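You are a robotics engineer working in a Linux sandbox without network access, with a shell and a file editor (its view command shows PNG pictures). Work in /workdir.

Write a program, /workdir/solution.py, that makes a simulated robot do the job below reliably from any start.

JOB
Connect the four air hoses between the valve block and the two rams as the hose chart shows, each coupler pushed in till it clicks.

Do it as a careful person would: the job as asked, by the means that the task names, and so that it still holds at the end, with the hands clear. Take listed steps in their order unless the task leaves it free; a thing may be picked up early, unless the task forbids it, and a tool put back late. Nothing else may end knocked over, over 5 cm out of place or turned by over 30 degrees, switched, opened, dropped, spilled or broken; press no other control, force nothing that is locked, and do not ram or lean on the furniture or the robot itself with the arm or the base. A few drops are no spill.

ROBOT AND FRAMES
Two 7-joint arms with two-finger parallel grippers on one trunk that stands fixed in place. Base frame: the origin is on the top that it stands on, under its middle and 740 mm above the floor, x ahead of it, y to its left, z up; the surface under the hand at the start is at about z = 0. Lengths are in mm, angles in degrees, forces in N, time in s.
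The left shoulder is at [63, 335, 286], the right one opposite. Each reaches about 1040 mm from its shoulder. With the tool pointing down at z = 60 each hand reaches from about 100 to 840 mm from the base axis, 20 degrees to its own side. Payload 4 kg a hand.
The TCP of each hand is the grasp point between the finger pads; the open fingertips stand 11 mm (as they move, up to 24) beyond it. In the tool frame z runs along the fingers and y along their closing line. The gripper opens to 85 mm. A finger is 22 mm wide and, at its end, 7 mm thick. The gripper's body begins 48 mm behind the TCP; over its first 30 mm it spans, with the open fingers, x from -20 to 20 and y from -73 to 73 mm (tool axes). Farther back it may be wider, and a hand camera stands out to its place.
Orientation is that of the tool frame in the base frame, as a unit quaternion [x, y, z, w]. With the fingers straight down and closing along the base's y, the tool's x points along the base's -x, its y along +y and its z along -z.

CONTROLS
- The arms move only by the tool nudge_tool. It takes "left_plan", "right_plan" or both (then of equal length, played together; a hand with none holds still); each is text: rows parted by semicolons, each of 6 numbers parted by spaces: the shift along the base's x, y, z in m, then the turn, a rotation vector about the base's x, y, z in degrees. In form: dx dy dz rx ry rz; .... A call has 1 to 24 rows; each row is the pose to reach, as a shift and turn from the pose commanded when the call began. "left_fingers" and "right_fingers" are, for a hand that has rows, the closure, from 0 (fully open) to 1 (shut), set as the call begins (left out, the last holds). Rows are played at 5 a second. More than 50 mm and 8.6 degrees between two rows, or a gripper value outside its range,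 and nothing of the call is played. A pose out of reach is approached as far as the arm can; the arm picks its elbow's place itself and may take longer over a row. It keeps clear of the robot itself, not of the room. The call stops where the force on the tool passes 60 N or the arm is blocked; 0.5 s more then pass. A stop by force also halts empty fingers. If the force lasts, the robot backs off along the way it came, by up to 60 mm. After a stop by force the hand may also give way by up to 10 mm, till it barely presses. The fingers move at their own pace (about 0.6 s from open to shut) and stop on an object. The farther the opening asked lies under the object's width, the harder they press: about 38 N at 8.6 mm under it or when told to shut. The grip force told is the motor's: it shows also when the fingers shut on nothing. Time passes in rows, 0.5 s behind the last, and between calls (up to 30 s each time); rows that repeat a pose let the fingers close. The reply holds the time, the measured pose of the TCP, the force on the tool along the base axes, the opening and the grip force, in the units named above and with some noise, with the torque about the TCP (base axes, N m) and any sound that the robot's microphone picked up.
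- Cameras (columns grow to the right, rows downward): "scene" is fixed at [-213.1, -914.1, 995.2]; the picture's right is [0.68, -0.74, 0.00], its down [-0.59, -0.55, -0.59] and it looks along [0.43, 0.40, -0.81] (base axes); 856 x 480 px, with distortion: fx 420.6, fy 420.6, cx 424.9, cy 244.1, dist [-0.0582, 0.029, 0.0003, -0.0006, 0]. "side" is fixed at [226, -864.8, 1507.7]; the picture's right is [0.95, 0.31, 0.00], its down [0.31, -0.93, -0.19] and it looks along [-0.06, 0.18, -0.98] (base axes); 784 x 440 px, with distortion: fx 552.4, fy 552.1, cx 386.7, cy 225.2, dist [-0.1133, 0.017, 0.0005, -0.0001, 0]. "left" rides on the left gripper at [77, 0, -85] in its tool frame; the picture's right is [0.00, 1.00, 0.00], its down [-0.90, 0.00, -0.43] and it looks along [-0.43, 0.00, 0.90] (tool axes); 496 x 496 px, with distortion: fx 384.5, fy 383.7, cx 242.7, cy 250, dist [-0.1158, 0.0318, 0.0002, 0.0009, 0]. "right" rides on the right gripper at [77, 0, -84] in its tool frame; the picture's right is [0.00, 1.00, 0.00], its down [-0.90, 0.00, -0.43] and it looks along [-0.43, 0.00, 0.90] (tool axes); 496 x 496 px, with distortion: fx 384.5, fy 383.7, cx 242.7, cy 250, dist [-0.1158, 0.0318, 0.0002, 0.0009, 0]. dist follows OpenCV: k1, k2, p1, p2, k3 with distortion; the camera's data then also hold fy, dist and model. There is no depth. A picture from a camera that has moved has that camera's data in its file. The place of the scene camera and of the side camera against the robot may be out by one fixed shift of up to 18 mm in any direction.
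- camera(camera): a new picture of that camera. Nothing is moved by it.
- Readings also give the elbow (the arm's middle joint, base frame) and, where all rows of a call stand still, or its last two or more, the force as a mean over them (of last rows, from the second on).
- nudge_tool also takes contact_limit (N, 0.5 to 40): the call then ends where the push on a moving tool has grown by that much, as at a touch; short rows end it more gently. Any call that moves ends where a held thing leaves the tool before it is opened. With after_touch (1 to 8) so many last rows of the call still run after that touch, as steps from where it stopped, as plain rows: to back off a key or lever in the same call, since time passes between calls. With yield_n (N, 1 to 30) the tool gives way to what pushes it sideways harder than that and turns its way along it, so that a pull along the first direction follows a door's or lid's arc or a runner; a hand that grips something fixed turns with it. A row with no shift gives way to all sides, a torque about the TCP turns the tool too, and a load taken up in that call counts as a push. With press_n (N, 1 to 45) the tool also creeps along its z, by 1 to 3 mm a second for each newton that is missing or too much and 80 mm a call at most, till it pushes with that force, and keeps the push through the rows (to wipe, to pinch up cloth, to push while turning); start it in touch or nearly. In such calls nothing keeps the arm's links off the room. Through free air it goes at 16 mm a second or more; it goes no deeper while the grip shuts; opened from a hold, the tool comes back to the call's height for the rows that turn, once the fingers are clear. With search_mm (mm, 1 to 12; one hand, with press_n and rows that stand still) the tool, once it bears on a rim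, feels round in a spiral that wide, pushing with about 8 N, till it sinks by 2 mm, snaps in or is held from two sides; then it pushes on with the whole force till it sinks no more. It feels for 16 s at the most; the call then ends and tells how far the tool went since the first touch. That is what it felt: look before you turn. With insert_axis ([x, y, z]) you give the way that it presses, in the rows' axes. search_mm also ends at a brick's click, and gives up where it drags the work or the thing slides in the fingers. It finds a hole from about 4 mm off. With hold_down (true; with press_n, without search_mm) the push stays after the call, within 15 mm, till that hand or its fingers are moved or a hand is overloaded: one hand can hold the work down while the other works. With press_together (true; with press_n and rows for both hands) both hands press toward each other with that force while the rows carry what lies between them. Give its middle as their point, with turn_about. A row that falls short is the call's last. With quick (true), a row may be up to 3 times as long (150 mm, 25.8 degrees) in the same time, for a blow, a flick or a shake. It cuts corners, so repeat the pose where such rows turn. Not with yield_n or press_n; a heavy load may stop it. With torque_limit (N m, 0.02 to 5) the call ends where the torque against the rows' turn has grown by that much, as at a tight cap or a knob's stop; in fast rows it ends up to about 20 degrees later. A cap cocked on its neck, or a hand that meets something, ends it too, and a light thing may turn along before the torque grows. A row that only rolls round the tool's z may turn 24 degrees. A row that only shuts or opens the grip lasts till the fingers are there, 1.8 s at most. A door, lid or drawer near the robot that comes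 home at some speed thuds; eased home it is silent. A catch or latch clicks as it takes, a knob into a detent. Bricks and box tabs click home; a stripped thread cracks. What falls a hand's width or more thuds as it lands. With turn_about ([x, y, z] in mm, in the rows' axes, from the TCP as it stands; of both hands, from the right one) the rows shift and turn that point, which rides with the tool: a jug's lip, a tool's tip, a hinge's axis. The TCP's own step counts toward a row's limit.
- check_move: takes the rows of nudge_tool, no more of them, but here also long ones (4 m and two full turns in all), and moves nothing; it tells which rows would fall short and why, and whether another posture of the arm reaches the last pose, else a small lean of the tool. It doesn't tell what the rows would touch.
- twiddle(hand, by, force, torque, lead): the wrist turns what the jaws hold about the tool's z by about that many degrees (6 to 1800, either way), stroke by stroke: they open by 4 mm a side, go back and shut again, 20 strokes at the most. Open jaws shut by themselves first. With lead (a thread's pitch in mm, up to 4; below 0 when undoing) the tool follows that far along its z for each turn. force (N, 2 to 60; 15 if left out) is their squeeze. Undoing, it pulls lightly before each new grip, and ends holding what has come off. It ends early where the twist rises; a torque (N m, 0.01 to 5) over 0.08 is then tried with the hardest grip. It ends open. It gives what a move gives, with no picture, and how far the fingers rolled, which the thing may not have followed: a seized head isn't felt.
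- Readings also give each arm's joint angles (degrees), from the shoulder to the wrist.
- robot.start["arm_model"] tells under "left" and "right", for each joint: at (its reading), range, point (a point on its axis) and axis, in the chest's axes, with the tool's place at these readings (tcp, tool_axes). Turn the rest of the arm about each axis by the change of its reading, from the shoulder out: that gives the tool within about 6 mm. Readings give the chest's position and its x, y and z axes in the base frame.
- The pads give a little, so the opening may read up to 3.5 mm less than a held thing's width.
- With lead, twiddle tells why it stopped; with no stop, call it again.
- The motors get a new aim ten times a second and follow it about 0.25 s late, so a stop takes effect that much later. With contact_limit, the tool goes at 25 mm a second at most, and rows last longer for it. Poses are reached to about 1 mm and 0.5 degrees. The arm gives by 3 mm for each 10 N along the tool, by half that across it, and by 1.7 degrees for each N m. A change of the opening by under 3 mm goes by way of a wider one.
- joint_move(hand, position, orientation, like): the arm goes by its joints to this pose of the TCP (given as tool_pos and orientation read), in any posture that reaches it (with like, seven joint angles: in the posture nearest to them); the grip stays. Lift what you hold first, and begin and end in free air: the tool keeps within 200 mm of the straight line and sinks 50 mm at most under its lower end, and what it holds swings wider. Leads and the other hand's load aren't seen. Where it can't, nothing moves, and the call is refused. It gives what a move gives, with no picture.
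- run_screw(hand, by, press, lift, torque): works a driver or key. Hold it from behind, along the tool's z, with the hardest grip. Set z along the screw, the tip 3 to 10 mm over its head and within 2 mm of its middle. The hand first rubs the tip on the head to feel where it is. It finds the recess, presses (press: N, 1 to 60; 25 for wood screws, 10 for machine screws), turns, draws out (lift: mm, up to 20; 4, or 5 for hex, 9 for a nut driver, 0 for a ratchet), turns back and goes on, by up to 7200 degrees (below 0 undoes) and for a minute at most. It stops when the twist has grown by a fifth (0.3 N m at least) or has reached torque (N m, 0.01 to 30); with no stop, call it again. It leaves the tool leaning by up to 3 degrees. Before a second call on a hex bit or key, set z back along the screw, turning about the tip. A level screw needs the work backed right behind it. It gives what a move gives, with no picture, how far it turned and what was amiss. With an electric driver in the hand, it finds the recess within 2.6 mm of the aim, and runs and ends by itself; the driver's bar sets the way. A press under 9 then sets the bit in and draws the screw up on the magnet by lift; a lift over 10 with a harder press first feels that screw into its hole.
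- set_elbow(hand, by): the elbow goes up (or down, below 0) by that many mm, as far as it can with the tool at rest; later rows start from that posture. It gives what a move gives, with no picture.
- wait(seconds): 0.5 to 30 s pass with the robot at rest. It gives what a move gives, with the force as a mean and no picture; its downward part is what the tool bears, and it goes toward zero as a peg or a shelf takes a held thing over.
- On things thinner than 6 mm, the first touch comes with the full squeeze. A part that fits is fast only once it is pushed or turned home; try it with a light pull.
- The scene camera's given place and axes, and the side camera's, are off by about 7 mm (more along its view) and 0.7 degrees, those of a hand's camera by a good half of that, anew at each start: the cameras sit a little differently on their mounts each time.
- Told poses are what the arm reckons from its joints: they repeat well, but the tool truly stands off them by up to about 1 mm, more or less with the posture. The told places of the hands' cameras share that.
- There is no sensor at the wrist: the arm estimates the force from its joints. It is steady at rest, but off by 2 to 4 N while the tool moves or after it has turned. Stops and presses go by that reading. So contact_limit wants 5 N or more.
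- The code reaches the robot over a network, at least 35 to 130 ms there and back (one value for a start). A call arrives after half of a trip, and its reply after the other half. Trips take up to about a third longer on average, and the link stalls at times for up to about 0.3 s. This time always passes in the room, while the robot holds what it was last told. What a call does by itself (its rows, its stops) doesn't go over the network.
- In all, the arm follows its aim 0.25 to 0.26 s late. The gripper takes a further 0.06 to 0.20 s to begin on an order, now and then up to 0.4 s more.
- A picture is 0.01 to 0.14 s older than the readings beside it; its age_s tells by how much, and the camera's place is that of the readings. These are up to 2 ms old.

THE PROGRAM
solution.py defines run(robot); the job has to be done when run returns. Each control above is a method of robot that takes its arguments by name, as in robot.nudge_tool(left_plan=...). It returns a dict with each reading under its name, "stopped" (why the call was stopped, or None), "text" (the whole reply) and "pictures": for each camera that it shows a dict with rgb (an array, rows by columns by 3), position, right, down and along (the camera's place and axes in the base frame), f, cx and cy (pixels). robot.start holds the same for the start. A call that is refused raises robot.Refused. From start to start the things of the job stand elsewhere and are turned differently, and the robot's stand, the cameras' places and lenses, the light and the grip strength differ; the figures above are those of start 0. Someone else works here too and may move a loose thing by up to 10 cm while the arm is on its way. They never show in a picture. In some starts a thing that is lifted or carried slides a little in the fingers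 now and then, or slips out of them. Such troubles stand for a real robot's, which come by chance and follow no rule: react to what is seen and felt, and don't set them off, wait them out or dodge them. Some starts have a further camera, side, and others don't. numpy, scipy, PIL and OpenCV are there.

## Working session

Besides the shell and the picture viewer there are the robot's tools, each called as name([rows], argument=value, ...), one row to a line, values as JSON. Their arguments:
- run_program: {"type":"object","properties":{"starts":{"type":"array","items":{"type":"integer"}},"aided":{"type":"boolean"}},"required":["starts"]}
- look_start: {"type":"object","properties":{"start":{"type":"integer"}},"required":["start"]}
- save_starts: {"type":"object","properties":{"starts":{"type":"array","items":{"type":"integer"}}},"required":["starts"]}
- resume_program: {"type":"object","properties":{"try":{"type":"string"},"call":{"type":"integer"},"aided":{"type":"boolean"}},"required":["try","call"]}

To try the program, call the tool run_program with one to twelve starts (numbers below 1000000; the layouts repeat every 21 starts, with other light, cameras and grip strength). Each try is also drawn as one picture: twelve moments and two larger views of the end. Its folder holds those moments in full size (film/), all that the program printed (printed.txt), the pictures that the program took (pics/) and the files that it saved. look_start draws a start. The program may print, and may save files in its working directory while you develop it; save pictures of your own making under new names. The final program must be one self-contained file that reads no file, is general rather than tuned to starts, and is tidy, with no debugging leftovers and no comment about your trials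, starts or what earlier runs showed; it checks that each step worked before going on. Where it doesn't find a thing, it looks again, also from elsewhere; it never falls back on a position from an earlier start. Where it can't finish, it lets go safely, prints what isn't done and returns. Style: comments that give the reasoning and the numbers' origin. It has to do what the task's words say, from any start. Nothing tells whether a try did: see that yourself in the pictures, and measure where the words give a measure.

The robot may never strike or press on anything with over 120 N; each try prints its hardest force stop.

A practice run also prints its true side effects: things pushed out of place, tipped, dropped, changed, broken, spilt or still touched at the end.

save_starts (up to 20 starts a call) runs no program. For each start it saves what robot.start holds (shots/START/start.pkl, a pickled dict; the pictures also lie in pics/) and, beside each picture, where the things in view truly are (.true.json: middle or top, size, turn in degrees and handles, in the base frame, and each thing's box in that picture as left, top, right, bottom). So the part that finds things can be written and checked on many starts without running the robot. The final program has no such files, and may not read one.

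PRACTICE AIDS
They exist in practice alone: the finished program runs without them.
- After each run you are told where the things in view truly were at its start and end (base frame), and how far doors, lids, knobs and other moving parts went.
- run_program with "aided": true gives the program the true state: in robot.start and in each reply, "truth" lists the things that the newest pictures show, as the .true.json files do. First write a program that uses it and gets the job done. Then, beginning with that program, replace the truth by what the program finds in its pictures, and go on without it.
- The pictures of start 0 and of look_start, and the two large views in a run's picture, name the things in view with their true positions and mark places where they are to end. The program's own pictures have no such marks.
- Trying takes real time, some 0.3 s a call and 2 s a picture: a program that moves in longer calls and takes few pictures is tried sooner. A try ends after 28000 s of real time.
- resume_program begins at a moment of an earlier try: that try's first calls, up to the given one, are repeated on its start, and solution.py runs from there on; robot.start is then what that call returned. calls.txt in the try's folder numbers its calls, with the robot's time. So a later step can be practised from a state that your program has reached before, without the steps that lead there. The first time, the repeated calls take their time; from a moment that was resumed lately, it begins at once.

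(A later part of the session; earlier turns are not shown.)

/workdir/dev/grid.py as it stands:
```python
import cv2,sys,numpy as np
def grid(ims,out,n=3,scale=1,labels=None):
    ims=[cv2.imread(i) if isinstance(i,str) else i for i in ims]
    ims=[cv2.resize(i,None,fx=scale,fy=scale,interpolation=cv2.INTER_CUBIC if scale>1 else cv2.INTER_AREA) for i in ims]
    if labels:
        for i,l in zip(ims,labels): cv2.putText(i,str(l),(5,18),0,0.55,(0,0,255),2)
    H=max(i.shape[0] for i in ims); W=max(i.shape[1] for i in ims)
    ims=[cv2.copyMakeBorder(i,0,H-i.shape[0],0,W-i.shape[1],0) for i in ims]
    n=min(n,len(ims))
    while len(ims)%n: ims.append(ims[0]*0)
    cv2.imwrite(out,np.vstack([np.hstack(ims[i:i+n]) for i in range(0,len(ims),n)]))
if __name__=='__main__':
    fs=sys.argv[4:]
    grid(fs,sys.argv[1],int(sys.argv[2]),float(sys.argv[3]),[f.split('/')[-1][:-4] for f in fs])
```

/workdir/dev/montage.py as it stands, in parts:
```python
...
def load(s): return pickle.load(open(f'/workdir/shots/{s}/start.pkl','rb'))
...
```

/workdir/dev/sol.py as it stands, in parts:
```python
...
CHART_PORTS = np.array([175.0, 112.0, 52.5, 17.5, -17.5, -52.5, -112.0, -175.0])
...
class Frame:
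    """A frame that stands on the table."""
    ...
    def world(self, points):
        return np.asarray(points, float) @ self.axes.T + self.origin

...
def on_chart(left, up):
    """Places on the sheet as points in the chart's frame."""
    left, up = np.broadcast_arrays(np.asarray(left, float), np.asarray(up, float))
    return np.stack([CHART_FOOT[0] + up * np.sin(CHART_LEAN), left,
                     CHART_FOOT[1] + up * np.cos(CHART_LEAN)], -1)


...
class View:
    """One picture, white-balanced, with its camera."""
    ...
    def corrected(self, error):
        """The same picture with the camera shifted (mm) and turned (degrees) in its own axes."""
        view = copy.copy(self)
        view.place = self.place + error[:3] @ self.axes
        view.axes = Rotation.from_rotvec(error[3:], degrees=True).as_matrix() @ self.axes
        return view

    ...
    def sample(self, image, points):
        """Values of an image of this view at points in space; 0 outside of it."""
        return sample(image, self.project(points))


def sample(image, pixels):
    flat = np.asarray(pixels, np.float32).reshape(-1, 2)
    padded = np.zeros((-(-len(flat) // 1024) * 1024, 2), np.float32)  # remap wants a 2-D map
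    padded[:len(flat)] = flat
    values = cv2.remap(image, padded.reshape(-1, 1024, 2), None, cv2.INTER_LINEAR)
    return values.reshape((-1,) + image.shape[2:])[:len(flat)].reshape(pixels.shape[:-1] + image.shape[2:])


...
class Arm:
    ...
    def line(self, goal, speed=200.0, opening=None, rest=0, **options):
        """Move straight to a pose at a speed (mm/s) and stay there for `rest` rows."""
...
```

run_program(starts=[0,6,13,20], aided=true)

```text
start 0: the program ran to its end; ended at 75 s after 21 calls; force stops 0; side effects: none; picture: runs/011_start0/film.png
truly, at the start (base frame, mm): blue air hose middle [224.0, -239.0, 7.0]; blue coupler middle [229.0, -57.0, 8.0], turned 2.0 degrees; blue coupler middle [179.0, -415.0, 8.0], turned 176.0 degrees; orange air hose middle [292.0, -769.0, 4.0]; orange coupler middle [299.0, -575.0, 8.0], turned -3.0 degrees; orange coupler middle [272.0, -961.0, 8.0], turned 175.0 degrees; green air hose middle [89.0, -711.0, 4.0]; green coupler middle [35.0, -504.0, 8.0], turned 14.0 degrees; green coupler middle [130.0, -920.0, 8.0], turned -168.0 degrees; yellow air hose middle [222.0, -393.0, 4.0]; yellow coupler middle [200.0, -201.0, 8.0], turned 4.0 degrees; yellow coupler middle [233.0, -587.0, 8.0], turned -177.0 degrees; hose chart middle [499.0, -531.0, 183.0], turned -93.0 degrees; star cookie middle [435.0, 75.0, 14.0], turned -60.0 degrees; star cookie middle [325.0, 60.0, 14.0], turned 9.0 degrees; star cookie middle [430.0, 215.0, 14.0], turned -37.0 degrees
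truly, at the end (base frame, mm): blue air hose middle [224.0, -239.0, 7.0]; blue coupler middle [229.0, -57.0, 8.0], turned 2.0 degrees; blue coupler middle [179.0, -415.0, 8.0], turned 176.0 degrees; orange air hose middle [292.0, -769.0, 4.0]; orange coupler middle [299.0, -575.0, 8.0], turned -3.0 degrees; orange coupler middle [272.0, -961.0, 8.0], turned 175.0 degrees; green air hose middle [89.0, -711.0, 4.0]; green coupler middle [35.0, -504.0, 8.0], turned 14.0 degrees; green coupler middle [130.0, -920.0, 8.0], turned -168.0 degrees; yellow air hose middle [222.0, -393.0, 4.0]; yellow coupler middle [200.0, -201.0, 8.0], turned 4.0 degrees; yellow coupler middle [233.0, -587.0, 8.0], turned -177.0 degrees; hose chart middle [499.0, -531.0, 183.0], turned -93.0 degrees
er); short by 32.0 mm and 0.0 degrees)
  #2 nudge r t=3 real=0.9/3 p=[ 400.5 -583.4  437.6] F=[ 1.2  0.  -2.8] w=85.1 q=[ -22   16   23   64   -6  100 -137] dq=0  
  #3 joint l t=24 real=16.6/27 p=[332.9 429.5 467.2] F=[ 1.2  0.1 -0.2] w=85.1 q=[ -10   -3   10   80    0  103 -160] dq=10  
  #4 joint r t=26 real=3.1/30 p=[ 206.3 -530.9  510.2] F=[ 2.3 -1.6  0.2] w=85.1 q=[ -28  -16   28   82   -6  102 -128] dq=1  
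  #5 camera right 1.2s
guess [ 314.8 -535.     0. ] 357.9200000000001 module [ 315.1 -548.2    0. ] 359.08 0.8052521729873805 chart [ 516.7 -535.6    0. ] 357.79999999999995 0.8007726499431804
None
  #6 joint r t=31 real=4.6/37 p=[ 271.5 -547.3  169.6] F=[ 0.5 -2.9  0.9] w=85.1 q=[-33   6  40 138 -46  38 -71] dq=1  
  #7 camera right 1.5s
  #8 joint r t=34 real=2.3/41 p=[ 284.6 -753.3  173.4] F=[ 0.7  0.2 -2.1] w=85.1 q=[-50  37  38  91 -41  73 -49] dq=1  
  #9 camera right 1.2s
  #10 joint r t=38 real=3.2/46 p=[ 297.8 -596.4  175.4] F=[ 1.3 -1.7  2. ] w=85.1 q=[   9   19   76  128  -40   41 -122] dq=4  
  #11 camera right 1.4s
  #12 joint r t=44 real=3.1/50 p=[ 271.3 -518.4  165.4] F=[ 2.1 -1.3 -3. ] w=85.1 q=[-32  18  51 132 -47  62 -31] dq=2  
  #13 camera right 1.5s
  #14 joint r t=51 real=5.6/57 p=[ 276.7 -314.9  214.1] F=[ 1.2 -1.9 -3.7] w=85.1 q=[ 30 -11   0 138  24  50  89] dq=1  
  #15 camera right 1.6s
[ 319.3 -549.3    0. ] 360.0252769473753 [ 0.3  5.5 -0.5 -0.1  0.3 -0.4] [(0, 1, 0.5), (0, 2, 0.2), (0, 3, 0.2), (0, 4, 0.1), (0, 5, 0.2), (1, 4, 0.2), (1, 5, 0.3), (1, 6, 0.8), (1, 7, 0.1), (2, 2, 0.1), (2, 3, 0.2), (2, 4, 0.4), (2, 5, 0.1), (2, 6, 0.1), (3, 0, 0.1), (3, 1, 0.7), (3, 2, 0.2), (3, 3, 0.1), (3, 4, 0.3), (3, 5, 0.1), (4, 0, 0.2), (4, 1, 0.4)]
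[ 319.3 -549.3    0. ] 360.0262321761356 [ 0.3  5.6 -0.5 -0.1  0.3 -0.4] [(0, 1, 0.5), (0, 2, 0.2), (0, 3, 0.2), (0, 4, 0.1), (0, 5, 0.2), (1, 4, 0.2), (1, 5, 0.3), (1, 6, 0.8), (1, 7, 0.1), (2, 2, 0.1), (2, 3, 0.2), (2, 4, 0.4), (2, 5, 0.1), (2, 6, 0.1), (3, 0, 0.1), (3, 1, 0.7), (3, 2, 0.2), (3, 3, 0.1), (3, 4, 0.3), (4, 0, 0.2), (4, 1, 0.4)]
  #16 joint r t=57 real=4.2/65 p=[ 219.7 -219.2  416.6] F=[ 0.1 -3.6 -0.5] w=85.1 q=[ 28  -6   3  94  -6 106 154] dq=4  
  #17 camera right 1.6s
  #18 joint r t=72 real=11.8/78 p=[ 219.4 -549.3  416.7] F=[ 1.5 -2.2 -1.6] w=85.1 q=[  16    1   61   88   10  103 -134] dq=3  
  #19 camera right 1.7s
  #20 joint r t=75 real=1.8/82 p=[ 219.9 -772.   403.4] F=[ 0.  -0.3 -0.4] w=85.1 q=[ -23   21   52   73    3   84 -111] dq=1  
  #21 camera right 1.2s

start 6: the program ran to its end; ended at 62 s after 22 calls; force stops 0; side effects: none; picture: runs/011_start6/film.png
truly, at the start (base frame, mm): blue air hose middle [344.0, 144.0, 7.0]; blue coupler middle [181.0, 61.0, 8.0], turned 119.0 degrees; blue coupler middle [519.0, 194.0, 8.0], turned -77.0 degrees; orange air hose middle [520.0, 476.0, 4.0]; orange coupler middle [373.0, 350.0, 8.0], turned 130.0 degrees; orange coupler middle [675.0, 592.0, 8.0], turned -52.0 degrees; green air hose middle [593.0, 449.0, 4.0]; green coupler middle [418.0, 327.0, 8.0], turned 124.0 degrees; green coupler middle [776.0, 559.0, 8.0], turned -58.0 degrees; yellow air hose middle [348.0, 109.0, 4.0]; yellow coupler middle [226.0, -42.0, 8.0], turned 138.0 degrees; yellow coupler middle [476.0, 254.0, 8.0], turned -41.0 degrees; hose chart middle [257.0, 567.0, 183.0], turned 43.0 degrees
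truly, at the end (base frame, mm): blue air hose middle [344.0, 144.0, 7.0]; blue coupler middle [181.0, 61.0, 8.0], turned 119.0 degrees; blue coupler middle [519.0, 194.0, 8.0], turned -77.0 degrees; orange air hose middle [520.0, 476.0, 4.0]; orange coupler middle [373.0, 350.0, 8.0], turned 130.0 degrees; orange coupler middle [675.0, 592.0, 8.0], turned -52.0 degrees; green air hose middle [593.0, 449.0, 4.0]; green coupler middle [418.0, 327.0, 8.0], turned 124.0 degrees; green coupler middle [776.0, 559.0, 8.0], turned -58.0 degrees; yellow air hose middle [348.0, 109.0, 4.0]; yellow coupler middle [226.0, -42.0, 8.0], turned 138.0 degrees; yellow coupler middle [476.0, 254.0, 8.0], turned -41.0 degrees; hose chart middle [257.0, 567.0, 183.0], turned 43.0 degrees
-139] dq=0  
  #2 nudge r t=2 real=1.2/2 p=[374.4  42.3 437.6] F=[-1.7  0.5 -1.5] w=85.2 q=[ 50  26   0  49   0 105 130] dq=0  
  #3 joint r t=22 real=16.3/26 p=[ 332.5 -428.8  467.3] F=[-0.6  1.1 -0.6] w=85.2 q=[ -20   -2    0   79    0  103 -160] dq=1  
  #4 joint l t=32 real=10.6/36 p=[283.4 389.4 499.3] F=[ 0.  -2.3  2.7] w=85.2 q=[ 16 -12  24  81   2 108  54] dq=1  
  #5 camera left 1.4s
guess [313.7 358.9   0. ] 134.68 module [346.5 367.8   0. ] 134.8 0.816914577449564 chart [226.  582.7   0. ] 189.6 0.5158140104192472
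None
  #6 joint l t=36 real=2.8/42 p=[376.5 337.1 169.6] F=[-0.3 -2.   1.1] w=85.2 q=[ 28  26  24 108   5  67  38] dq=1  
  #7 camera left 1.1s
  #8 joint l t=39 real=1.5/44 p=[511.8 493.6 172.9] F=[ 0.5 -0.7  0.9] w=85.2 q=[-2 43 24 73 -5 82 38] dq=1  
  #9 camera left 1.5s
  #10 joint l t=42 real=2.4/48 p=[392.3 390.3 175.5] F=[-0.2 -3.7 -0.5] w=85.2 q=[ 15  16  16 118  13  50  72] dq=3  
  #11 camera left 1.1s
  #12 joint l t=46 real=3.1/52 p=[357.1 315.5 165.4] F=[ 0.  -2.3 -1. ] w=85.2 q=[ 13  31  11 102  -2  76  10] dq=0  
  #13 camera left 1.6s
  #14 joint l t=48 real=2.6/57 p=[219.6 203.2 172.9] F=[ 2.5 -1.6  0.8] w=85.2 q=[ 29  13 -24 126  14  61  12] dq=1  
  #15 camera left 1.3s
[340.3 367.6   0. ] 135.10321009102856 [ 3.3  0.2  7.7  0.1 -0.  -0.1] [(0, 1, 0.7), (0, 2, 0.3), (0, 3, 0.3), (0, 4, 0.3), (0, 5, 0.4), (1, 4, 0.1), (1, 5, 0.1), (1, 6, 0.6), (1, 7, 0.2), (2, 2, 0.4), (2, 3, 0.2), (2, 4, 0.1), (2, 5, 0.1), (2, 6, 1.1), (3, 0, 0.2), (3, 1, 0.6), (3, 2, 0.4), (3, 3, 0.4), (3, 4, 0.3), (4, 0, 0.4), (4, 1, 1.1), (4, 2, 0.1), (4, 3, 0.3)]
[340.2 367.6   0. ] 135.09522993171757 [ 3.2  0.2  7.6  0.1 -0.  -0.1] [(0, 2, 0.3), (0, 3, 0.3), (0, 4, 0.3), (0, 5, 0.4), (1, 4, 0.1), (1, 5, 0.1), (1, 6, 0.6), (1, 7, 0.2), (2, 2, 0.2), (2, 3, 0.2), (2, 4, 0.1), (2, 5, 0.1), (2, 6, 1.1), (3, 0, 0.1), (3, 1, 0.6), (3, 2, 0.3), (3, 3, 0.4), (3, 4, 0.3), (4, 0, 0.4), (4, 1, 1.1), (4, 2, 0.1), (4, 3, 0.3)]
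  #16 joint l t=53 real=3.8/64 p=[177.5  64.1 417. ] F=[ 0.7 -2.1 -0.9] w=85.2 q=[ 75 -14   0 100   8  80 -30] dq=1  
  #17 camera left 1.6s
  #18 joint l t=57 real=3.6/69 p=[410.8 297.1 416.7] F=[-1.2 -2.2  0.2] w=85.2 q=[ 71 -12  62  93   1  80  37] dq=5  
  #19 camera left 1.1s
  #20 joint l t=60 real=2.5/73 p=[543.1 451.1 546.8] F=[-1.3 -0.9  1.9] w=85.2 q=[114 -24 115  50   2  95  63] dq=7  
  #21 joint l t=62 real=2.2/75 p=[593.5 581.7 401.3] F=[ 0.4 -1.7  1.2] w=85.2 q=[123 -41 133  45   5  94  67] dq=7  
  #22 camera left 1.2s

start 13: the program ran to its end; ended at 64 s after 22 calls; force stops 0; side effects: none; picture: runs/011_start13/film.png
truly, at the start (base frame, mm): blue air hose middle [302.0, 225.0, 7.0]; blue coupler middle [228.0, 57.0, 8.0], turned 152.0 degrees; blue coupler middle [397.0, 381.0, 8.0], turned -32.0 degrees; orange air hose middle [463.0, 468.0, 4.0]; orange coupler middle [328.0, 328.0, 8.0], turned 134.0 degrees; orange coupler middle [590.0, 613.0, 8.0], turned -34.0 degrees; green air hose middle [568.0, 408.0, 4.0]; green coupler middle [424.0, 250.0, 8.0], turned 137.0 degrees; green coupler middle [722.0, 556.0, 8.0], turned -45.0 degrees; yellow air hose middle [251.0, 112.0, 4.0]; yellow coupler middle [149.0, -53.0, 8.0], turned 148.0 degrees; yellow coupler middle [362.0, 270.0, 8.0], turned -32.0 degrees; hose chart middle [269.0, 587.0, 183.0], turned 42.0 degrees
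truly, at the end (base frame, mm): blue air hose middle [302.0, 225.0, 7.0]; blue coupler middle [228.0, 57.0, 8.0], turned 152.0 degrees; blue coupler middle [397.0, 381.0, 8.0], turned -32.0 degrees; orange air hose middle [463.0, 468.0, 4.0]; orange coupler middle [328.0, 328.0, 8.0], turned 134.0 degrees; orange coupler middle [590.0, 613.0, 8.0], turned -34.0 degrees; green air hose middle [568.0, 408.0, 4.0]; green coupler middle [424.0, 250.0, 8.0], turned 137.0 degrees; green coupler middle [722.0, 556.0, 8.0], turned -45.0 degrees; yellow air hose middle [251.0, 112.0, 4.0]; yellow coupler middle [149.0, -53.0, 8.0], turned 148.0 degrees; yellow coupler middle [362.0, 270.0, 8.0], turned -32.0 degrees; hose chart middle [269.0, 587.0, 183.0], turned 42.0 degrees
1.6] w=85.1 q=[ 48  24  -1  51   1 104 131] dq=0  
  #3 joint r t=22 real=16.9/27 p=[ 332.8 -429.1  466.2] F=[-0.8  0.2  0.3] w=85.1 q=[ -20   -2    1   79    0  103 -160] dq=1  
  #4 joint l t=34 real=11.1/38 p=[306.  405.6 499.1] F=[-1.3 -0.3  1.6] w=85.1 q=[  4  -8  21  78  -1 108  62] dq=1  
  #5 camera left 1.5s
guess [336.  374.6   0. ] 134.2 module [338.3 366.3   0. ] 134.8 0.7283691486770066 chart [260.5 594.1   0. ] 131.40000000000003 0.5479505133166991
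{'blue': (1, 2), 'green': (0, 4), 'orange': (3, 6), 'yellow': (5, 7)}
  #6 joint l t=38 real=3.0/44 p=[368.8 336.  169.4] F=[-3.3 -0.5  1.3] w=85.1 q=[ 28  26  23 109   6  66  36] dq=3  
  #7 camera left 1.1s
  #8 joint l t=40 real=1.7/47 p=[503.1 492.6 172.7] F=[-2.9 -1.   0.3] w=85.1 q=[-5 41 18 76 -1 80 35] dq=1  
  #9 camera left 1.7s
  #10 joint l t=43 real=2.4/51 p=[384.  388.8 175.4] F=[-0.2  0.2 -1. ] w=85.1 q=[  3  15   0 119  18  51  66] dq=1  
  #11 camera left 1.2s
  #12 joint l t=47 real=4.1/56 p=[349.3 314.2 165.8] F=[-2.   0.5  1.7] w=85.1 q=[  6  30   0 103   3  76   4] dq=0  
  #13 camera left 1.7s
  #14 joint l t=50 real=2.0/60 p=[211.4 202.2 172.9] F=[ 0.7 -0.1  1.3] w=85.1 q=[ 14  15 -44 127  18  62   5] dq=2  
  #15 camera left 1.4s
[339.6 368.3   0. ] 135.0456236547044 [-0.9  1.4 -0.4  0.1  0.1  0.1] [(0, 2, 0.2), (0, 3, 0.1), (0, 4, 0.2), (0, 5, 0.1), (1, 4, 0.2), (1, 5, 0.2), (1, 6, 0.5), (1, 7, 0.5), (2, 2, 0.2), (2, 3, 0.0), (2, 4, 0.1), (2, 5, 0.2), (2, 6, 0.6), (3, 0, 0.0), (3, 1, 0.3), (3, 2, 0.3), (3, 3, 0.4), (3, 4, 0.2), (3, 5, 0.2), (4, 0, 0.2), (4, 1, 0.4), (4, 2, 0.1), (4, 3, 0.3)]
[339.6 368.3   0. ] 135.04566236794832 [-0.8  1.4 -0.4  0.1  0.2  0.1] [(0, 2, 0.2), (0, 3, 0.1), (0, 4, 0.2), (0, 5, 0.2), (1, 4, 0.2), (1, 5, 0.2), (1, 6, 0.4), (1, 7, 0.5), (2, 2, 0.1), (2, 3, 0.1), (2, 4, 0.1), (2, 5, 0.2), (3, 0, 0.0), (3, 1, 0.3), (3, 2, 0.3), (3, 3, 0.4), (3, 4, 0.2), (3, 5, 0.2), (4, 0, 0.2), (4, 1, 0.4), (4, 2, 0.1), (4, 3, 0.3)]
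  #16 joint l t=55 real=5.1/69 p=[176.6  64.2 417.2] F=[-2.4  0.5  2.3] w=85.1 q=[ 75 -14   1 100   8  80 -30] dq=1  
  #17 camera left 1.6s
  #18 joint l t=59 real=3.0/73 p=[409.9 298.2 417.4] F=[-2.4 -1.2  1.9] w=85.1 q=[ 71 -12  63  93   1  80  37] dq=4  
  #19 camera left 1.1s
  #20 joint l t=62 real=2.9/77 p=[542.6 450.6 546.7] F=[-0.6  0.6  2.2] w=85.1 q=[114 -24 114  51   2  95  63] dq=8  
  #21 joint l t=64 real=2.1/79 p=[591.9 582.8 401.4] F=[-0.8  0.2  2.7] w=85.1 q=[122 -41 133  45   5  93  67] dq=7  
  #22 camera left 1.0s

start 20: the program ran to its end; ended at 76 s after 21 calls; force stops 0; side effects: none; picture: runs/011_start20/film.png
truly, at the start (base frame, mm): blue air hose middle [254.0, -202.0, 4.0]; blue coupler middle [193.0, -28.0, 8.0], turned 18.0 degrees; blue coupler middle [302.0, -379.0, 8.0], turned -164.0 degrees; orange air hose middle [190.0, -757.0, 4.0]; orange coupler middle [241.0, -570.0, 8.0], turned -16.0 degrees; orange coupler middle [127.0, -940.0, 8.0], turned 162.0 degrees; green air hose middle [71.0, -630.0, 4.0]; green coupler middle [73.0, -416.0, 8.0], turned -1.0 degrees; green coupler middle [55.0, -843.0, 8.0], turned 177.0 degrees; yellow air hose middle [165.0, -296.0, 4.0]; yellow coupler middle [119.0, -108.0, 8.0], turned 13.0 degrees; yellow coupler middle [199.0, -487.0, 8.0], turned -169.0 degrees; hose chart middle [541.0, -500.0, 183.0], turned -89.0 degrees; star cookie middle [435.0, 125.0, 14.0], turned -60.0 degrees; star cookie middle [325.0, 110.0, 14.0], turned 9.0 degrees; fondant ring middle [240.0, 95.0, 14.0], turned -90.0 degrees
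truly, at the end (base frame, mm): blue air hose middle [254.0, -202.0, 4.0]; blue coupler middle [193.0, -28.0, 8.0], turned 18.0 degrees; blue coupler middle [302.0, -379.0, 8.0], turned -164.0 degrees; orange air hose middle [190.0, -757.0, 4.0]; orange coupler middle [241.0, -570.0, 8.0], turned -16.0 degrees; orange coupler middle [127.0, -940.0, 8.0], turned 162.0 degrees; green air hose middle [71.0, -630.0, 4.0]; green coupler middle [73.0, -416.0, 8.0], turned -1.0 degrees; green coupler middle [55.0, -843.0, 8.0], turned 177.0 degrees; yellow air hose middle [165.0, -296.0, 4.0]; yellow coupler middle [119.0, -108.0, 8.0], turned 13.0 degrees; yellow coupler middle [199.0, -487.0, 8.0], turned -169.0 degrees
2 p=[ 410.5 -633.5  436.9] F=[ 0.6 -0.1 -1.8] w=85.1 q=[ -30   22   21   56   -8  103 -133] dq=0  
  #3 joint l t=23 real=16.7/27 p=[333.  428.8 467.6] F=[-0.3  0.  -1.6] w=85.1 q=[  -9   -3   11   80    1  103 -160] dq=11  
  #4 joint r t=25 real=3.6/31 p=[ 225.7 -496.4  510.5] F=[ 1.4 -0.4 -1.2] w=85.1 q=[ -28  -18   20   84   -6  101 -137] dq=1  
  #5 camera right 1.1s
guess [ 334.2 -502.     0. ] -3.0000000000000004 module [ 322.4 -495.3    0. ] -2.4000000000000004 0.7839674800080703 chart [ 564.7 -496.8    0. ] 360.32000000000005 0.800400893700095
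None
  #6 joint r t=31 real=4.4/38 p=[ 247.5 -492.   208.2] F=[ 2.3 -0.9 -1. ] w=85.1 q=[ -22  -13   38  142  -20   37 -107] dq=2  
  #7 camera right 1.5s
  #8 joint r t=34 real=2.4/42 p=[ 286.5 -699.9  172.7] F=[-2.6  1.9 -2.1] w=85.1 q=[-48  30  34 102 -38  65 -52] dq=1  
  #9 camera right 1.0s
  #10 joint r t=38 real=2.9/45 p=[ 304.6 -543.5  175.9] F=[ 4.2 -2.7 -0.6] w=85.1 q=[  31   26   98  134  -47   46 -120] dq=5  
  #11 camera right 1.5s
  #12 joint r t=42 real=2.4/49 p=[ 279.3 -464.3  165.9] F=[-1.8 -1.2 -2.9] w=85.1 q=[ 49 -25 101 140  -7  33 -88] dq=4  
  #13 camera right 1.0s
  #14 joint r t=51 real=8.5/59 p=[ 279.1 -273.4  213.5] F=[-5.4 -0.2 -1. ] w=85.1 q=[ 66 -12  22 139  30  52  85] dq=2  
  #15 camera right 1.4s
[ 319.5 -500.     0. ] 0.03870898939884259 [ 2.1  3.6 -3.3 -0.3  0.5  0.1] [(0, 1, 0.8), (0, 2, 0.3), (0, 3, 0.3), (0, 4, 0.4), (0, 5, 0.5), (0, 6, 0.2), (1, 4, 0.3), (1, 5, 0.3), (1, 6, 0.8), (1, 7, 0.1), (2, 2, 0.3), (2, 3, 0.1), (2, 4, 0.2), (2, 5, 0.2), (2, 6, 0.8), (3, 1, 0.4), (3, 2, 0.2), (3, 3, 0.2), (3, 4, 0.0), (3, 5, 0.2), (4, 2, 0.4), (4, 3, 0.7)]
[ 319.5 -500.1    0. ] 0.011388201212193855 [ 2.1  3.6 -3.3 -0.3  0.5  0. ] [(0, 1, 0.8), (0, 2, 0.3), (0, 3, 0.3), (0, 4, 0.4), (0, 5, 0.6), (0, 6, 0.2), (1, 4, 0.4), (1, 5, 0.4), (1, 6, 0.8), (1, 7, 0.2), (2, 2, 0.2), (2, 3, 0.1), (2, 4, 0.3), (2, 5, 0.2), (2, 6, 0.8), (3, 0, 0.1), (3, 1, 0.4), (3, 2, 0.1), (3, 3, 0.1), (3, 4, 0.0), (4, 0, 0.4), (4, 1, 0.5), (4, 2, 0.2), (4, 3, 0.6)]
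  #16 joint r t=57 real=5.1/68 p=[ 220.3 -170.1  417. ] F=[ 1.1 -0.9 -2. ] w=85.1 q=[ 80  -5  42  92  -6 104 141] dq=6  
  #17 camera right 1.6s
  #18 joint r t=72 real=12.3/81 p=[ 220.3 -500.3  416.9] F=[-1.5  0.5 -0.3] w=85.1 q=[  23   -6   52   92   12  106 -149] dq=4  
  #19 camera right 1.6s
  #20 joint r t=76 real=3.5/87 p=[ 132.  -830.3  417.8] F=[ 0.3  0.6 -0.2] w=85.1 q=[  76  -35  126   49   32  108 -115] dq=4  
  #21 camera right 1.2s
```

```bash
cd /workdir; head -2 runs/011_start0/printed.txt; ls runs/011_start0; python3 dev/grid.py view/a.png 4 0.95 runs/011_start0/pics/0{05,17,19,21}_right.png runs/011_start6/pics/0{05,17,19,22}_left.png runs/011_start13/pics/0{05,17,19,22}_left.png runs/011_start20/pics/0{05,17,19,21}_right.png
```

```text
  #1 nudge l t=2 real=1.6/2 p=[542.4 -12.5 405.6] F=[ 0.4  0.  -0.2] w=85.1 q=[ 35  48  -1  14   0 118 145] dq=0  left hand out of reach, approached as far as the arm can: row 4 (row 4: joint 6 at its end (1 is at the shoulder); short by 32.0 mm and 0.0 degrees)
  #2 nudge r t=3 real=0.9/3 p=[ 400.5 -583.4  437.6] F=[ 1.2  0.  -2.8] w=85.1 q=[ -22   16   23   64   -6  100 -137] dq=0  
calls.txt
film
film.png
pics
printed.txt
solution.py
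truth_005.pkl
truth_007.pkl
truth_009.pkl
truth_011.pkl
truth_013.pkl
truth_015.pkl
truth_017.pkl
truth_019.pkl
truth_021.pkl[ WARN:0@0.014] global loadsave.cpp:275 findDecoder imread_('runs/011_start0/pics/005_right.png'): can't open/read file: check file path/integrity
[ WARN:0@0.025] global loadsave.cpp:275 findDecoder imread_('runs/011_start0/pics/019_right.png'): can't open/read file: check file path/integrity
[ WARN:0@0.025] global loadsave.cpp:275 findDecoder imread_('runs/011_start0/pics/021_right.png'): can't open/read file: check file path/integrity
[ WARN:0@0.025] global loadsave.cpp:275 findDecoder imread_('runs/011_start6/pics/005_left.png'): can't open/read file: check file path/integrity
[ WARN:0@0.053] global loadsave.cpp:275 findDecoder imread_('runs/011_start13/pics/005_left.png'): can't open/read file: check file path/integrity
[ WARN:0@0.082] global loadsave.cpp:275 findDecoder imread_('runs/011_start20/pics/005_right.png'): can't open/read file: check file path/integrity
[ WARN:0@0.082] global loadsave.cpp:275 findDecoder imread_('runs/011_start20/pics/017_right.png'): can't open/read file: check file path/integrity
[ WARN:0@0.091] global loadsave.cpp:275 findDecoder imread_('runs/011_start20/pics/021_right.png'): can't open/read file: check file path/integrity
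Traceback (most recent call last):
  File "/workdir/dev/grid.py", line 14, in <module>
    grid(fs,sys.argv[1],int(sys.argv[2]),float(sys.argv[3]),[f.split('/')[-1][:-4] for f in fs])
    ~~~~^^^^^^^^^^^^^^^^^^^^^^^^^^^^^^^^^^^^^^^^^^^^^^^^^^^^^^^^^^^^^^^^^^^^^^^^^^^^^^^^^^^^^^^^
  File "/workdir/dev/grid.py", line 4, in grid
    ims=[cv2.resize(i,None,fx=scale,fy=scale,interpolation=cv2.INTER_CUBIC if scale>1 else cv2.INTER_AREA) for i in ims]
         ~~~~~~~~~~^^^^^^^^^^^^^^^^^^^^^^^^^^^^^^^^^^^^^^^^^^^^^^^^^^^^^^^^^^^^^^^^^^^^^^^^^^^^^^^^^^^^^^^
cv2.error: OpenCV(4.12.0) /io/opencv/modules/imgproc/src/resize.cpp:4208: error: (-215:Assertion failed) !ssize.empty() in function 'resize'
```

View /workdir/view/a.png

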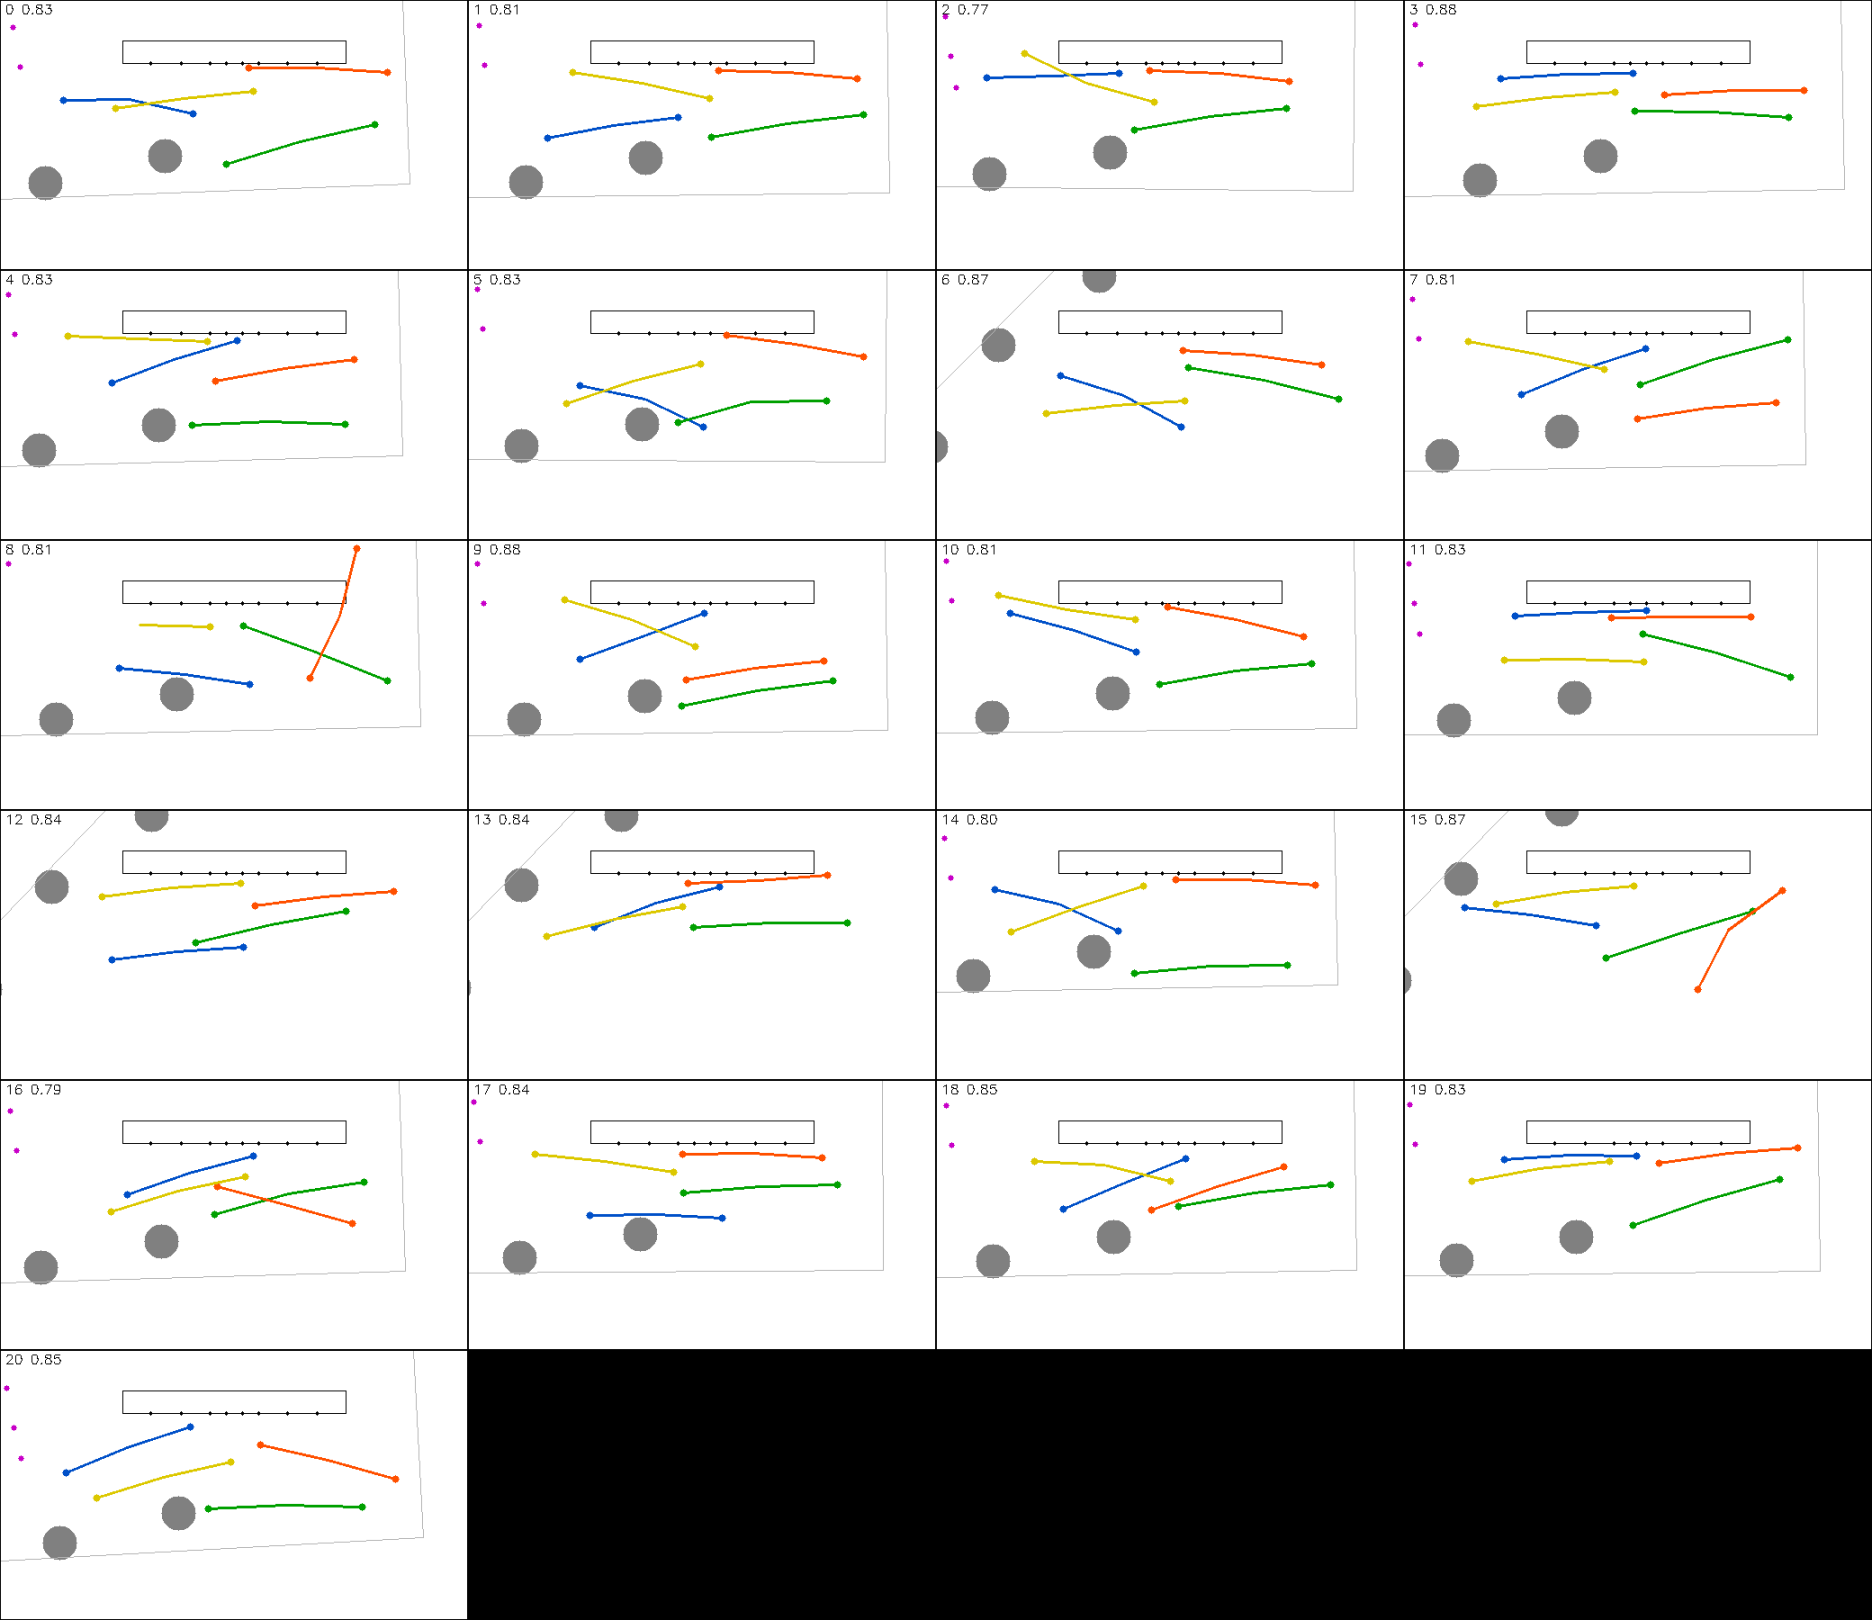

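```bash
cd /workdir; ls runs/011_start0/pics/*.png | xargs -n1 basename | tr '\n' ' '; head -8 runs/011_start0/calls.txt | cut -c1-150; F=""; for s in 0 6 13 20; do L=$(ls runs/011_start$s/pics/*.png | grep -v 000_); F="$F $(echo "$L" | head -1) $(echo "$L" | tail -3)"; done; python3 dev/grid.py view/a.png 4 0.9 $F
```

```text
000_left.png 000_right.png 000_scene.png 000_side.png 006_right.png 009_right.png 011_right.png 014_right.png 017_right.png 020_right.png 023_right.png 026_right.png 028_right.png 1 1.7 s nudge_tool
2 2.9 s nudge_tool
3 23.6 s joint_move
4 25.7 s joint_move
5 25.8 s camera
6 31.1 s joint_move
7 31.1 s camera
8 34.0 s joint_move
```

View /workdir/view/a.png

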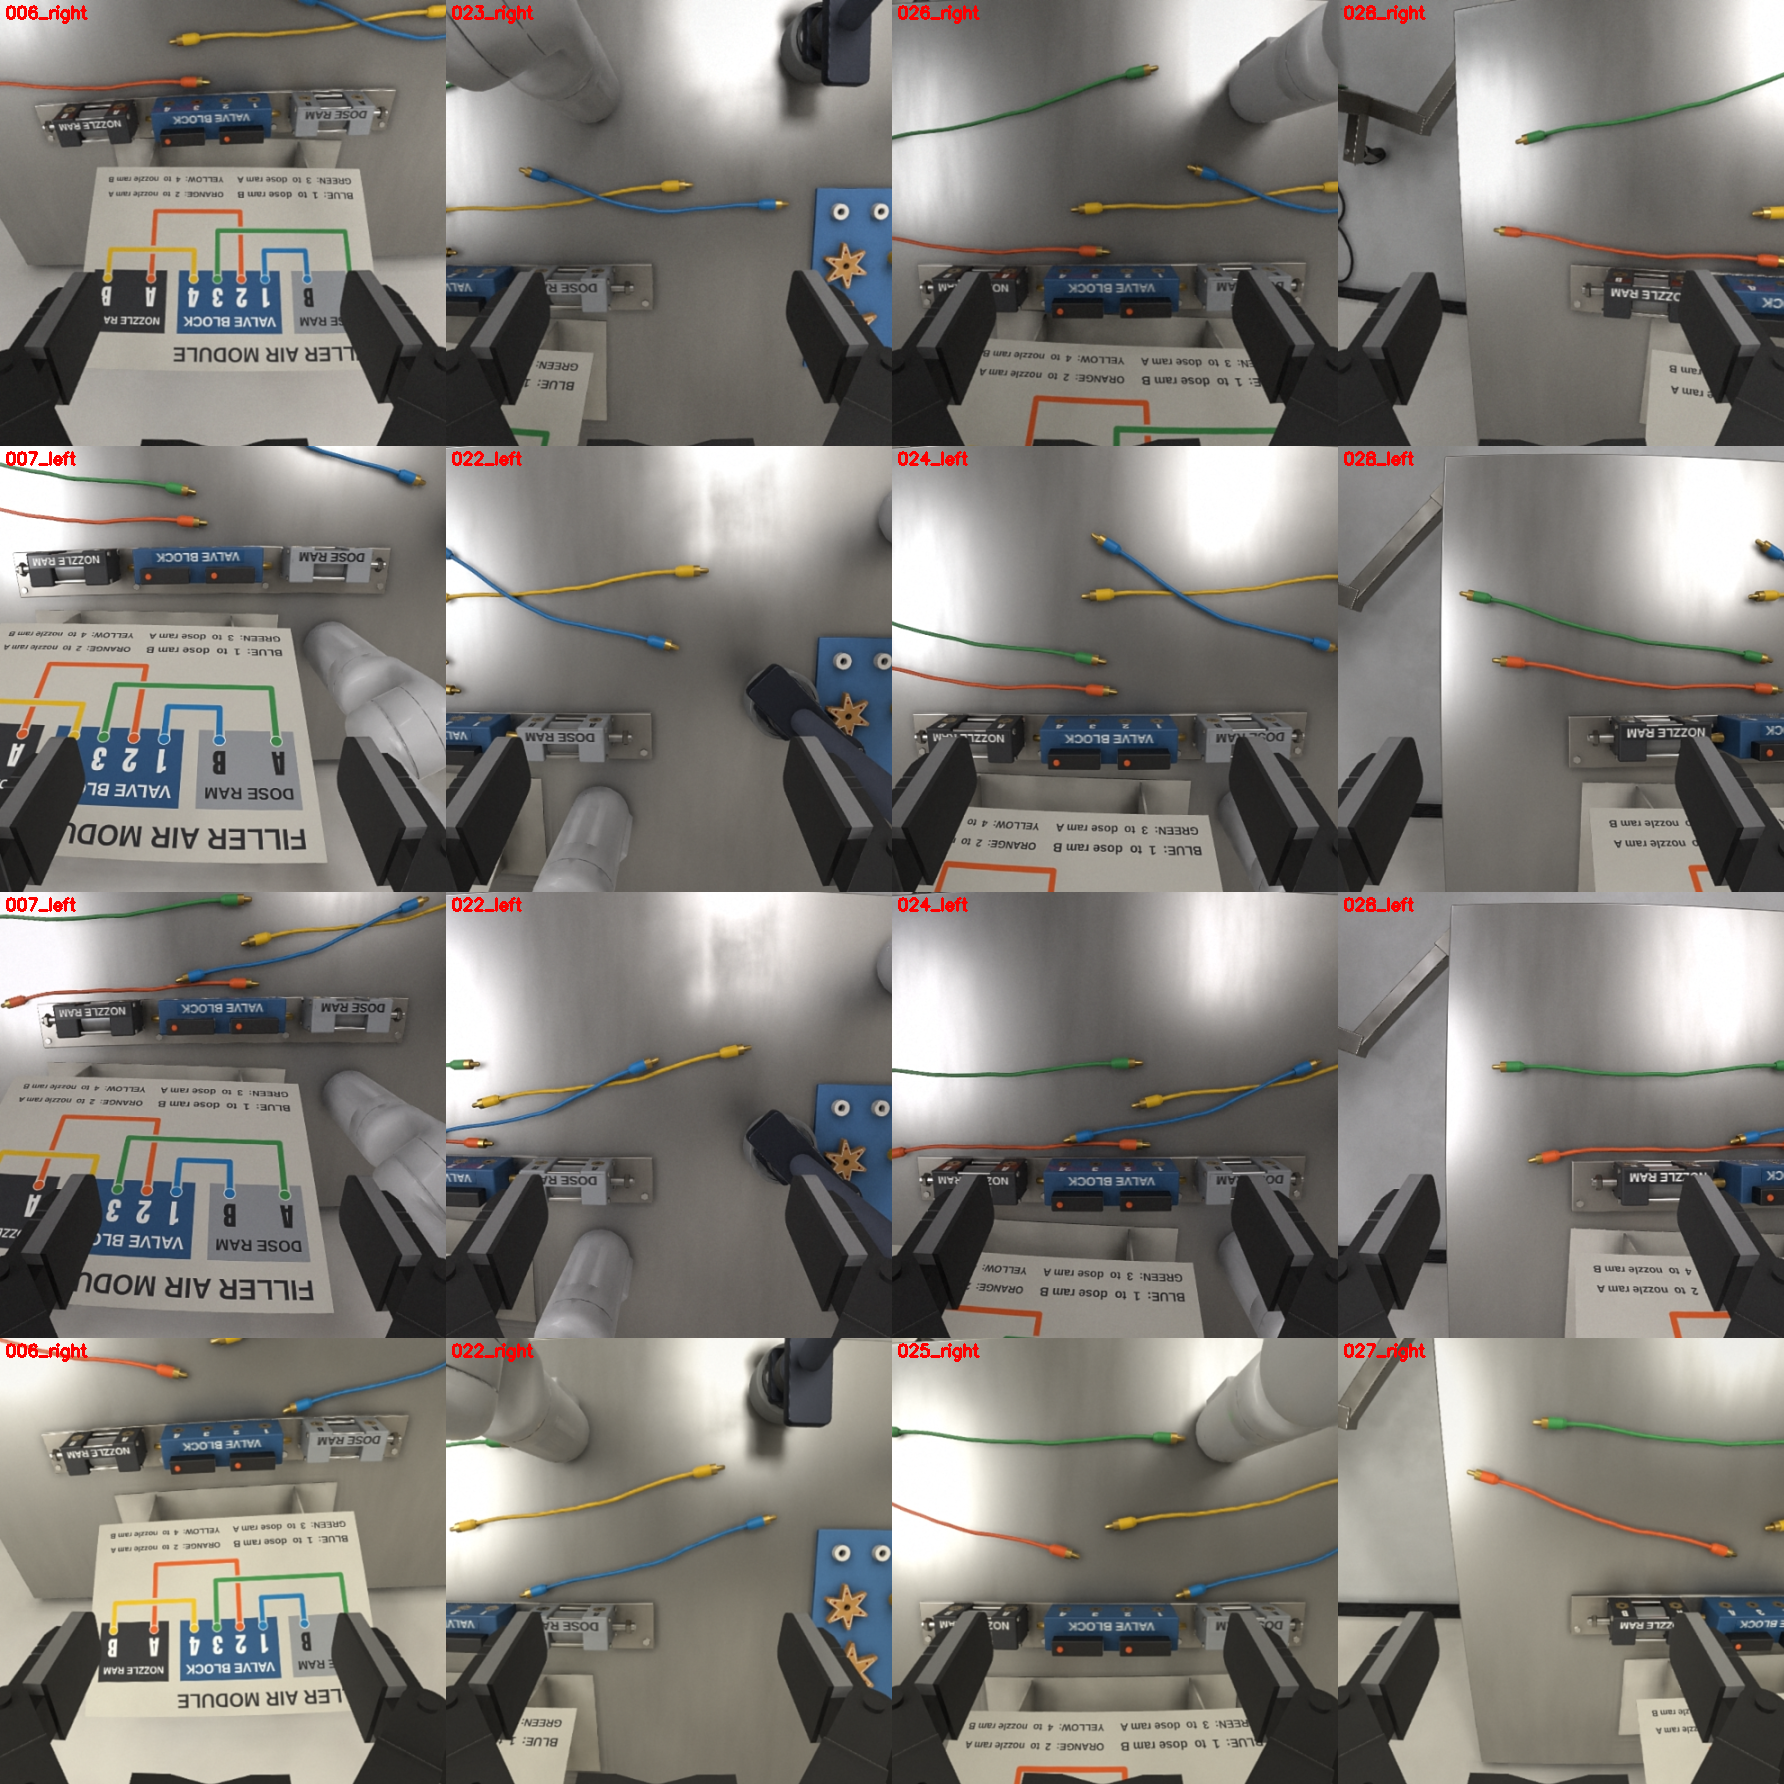

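```bash
cd /workdir; cat > dev/rp.py <<'EOF'
import json,glob,cv2,pickle,numpy as np
def pic(f):
    j=json.load(open(f[:-4]+'.json')); j['rgb']=cv2.imread(f)[:,:,::-1].copy(); return j
def pics(run): return [f for f in sorted(glob.glob(f'/workdir/runs/{run}/pics/*.png'),key=lambda f:int(f.split('/')[-1].split('_')[0])) if '/000_' not in f]
def truths(run): return [pickle.load(open(f,'rb')) for f in sorted(glob.glob(f'/workdir/runs/{run}/truth_*.pkl'))]
EOF
cat > dev/t7.py <<'EOF'
import sys; sys.path.insert(0,'/workdir/dev')
from sol import *; from rp import *; from grid import grid
ims=[]
for s,c,e in ((0,(499,-531,-3),[0.3,5.6,-0.5,-0.1,0.3,-0.4]),(6,(257,567,133),[3.2,0.2,7.6,0.1,0,-0.1]),(13,(269,587,132),[-0.8,1.4,-0.4,0.1,0.2,0.1]),(20,(541,-500,1),[2.1,3.6,-3.3,-0.3,0.5,0])):
    v=View(pic(pics(f'011_start{s}')[0])).corrected(np.array(e,float))
    l,u=np.meshgrid(np.arange(230,-230,-0.5),np.arange(320,-20,-0.5))
    im=v.sample(v.rgb,Frame(*c).world(on_chart(l,u))).clip(0,255).astype(np.uint8)[:,:,::-1].copy()
    for y in CHART_PORTS: cv2.line(im,(int((230-y)*2),(320-148)*2),(int((230-y)*2),(320-134)*2),(255,0,255),1)
    for uu in range(0,301,50): cv2.line(im,(0,(320-uu)*2),(30,(320-uu)*2),(0,0,255),1); cv2.putText(im,str(uu),(0,(320-uu)*2),0,0.5,(0,0,255))
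    for ll in range(-200,201,50): cv2.line(im,((230-ll)*2,650),((230-ll)*2,680),(0,0,255),1)
    ims.append(im)
grid(ims,'/workdir/view/a.png',2,0.8)
EOF
python3 dev/t7.py
```

```text
(no output)
```

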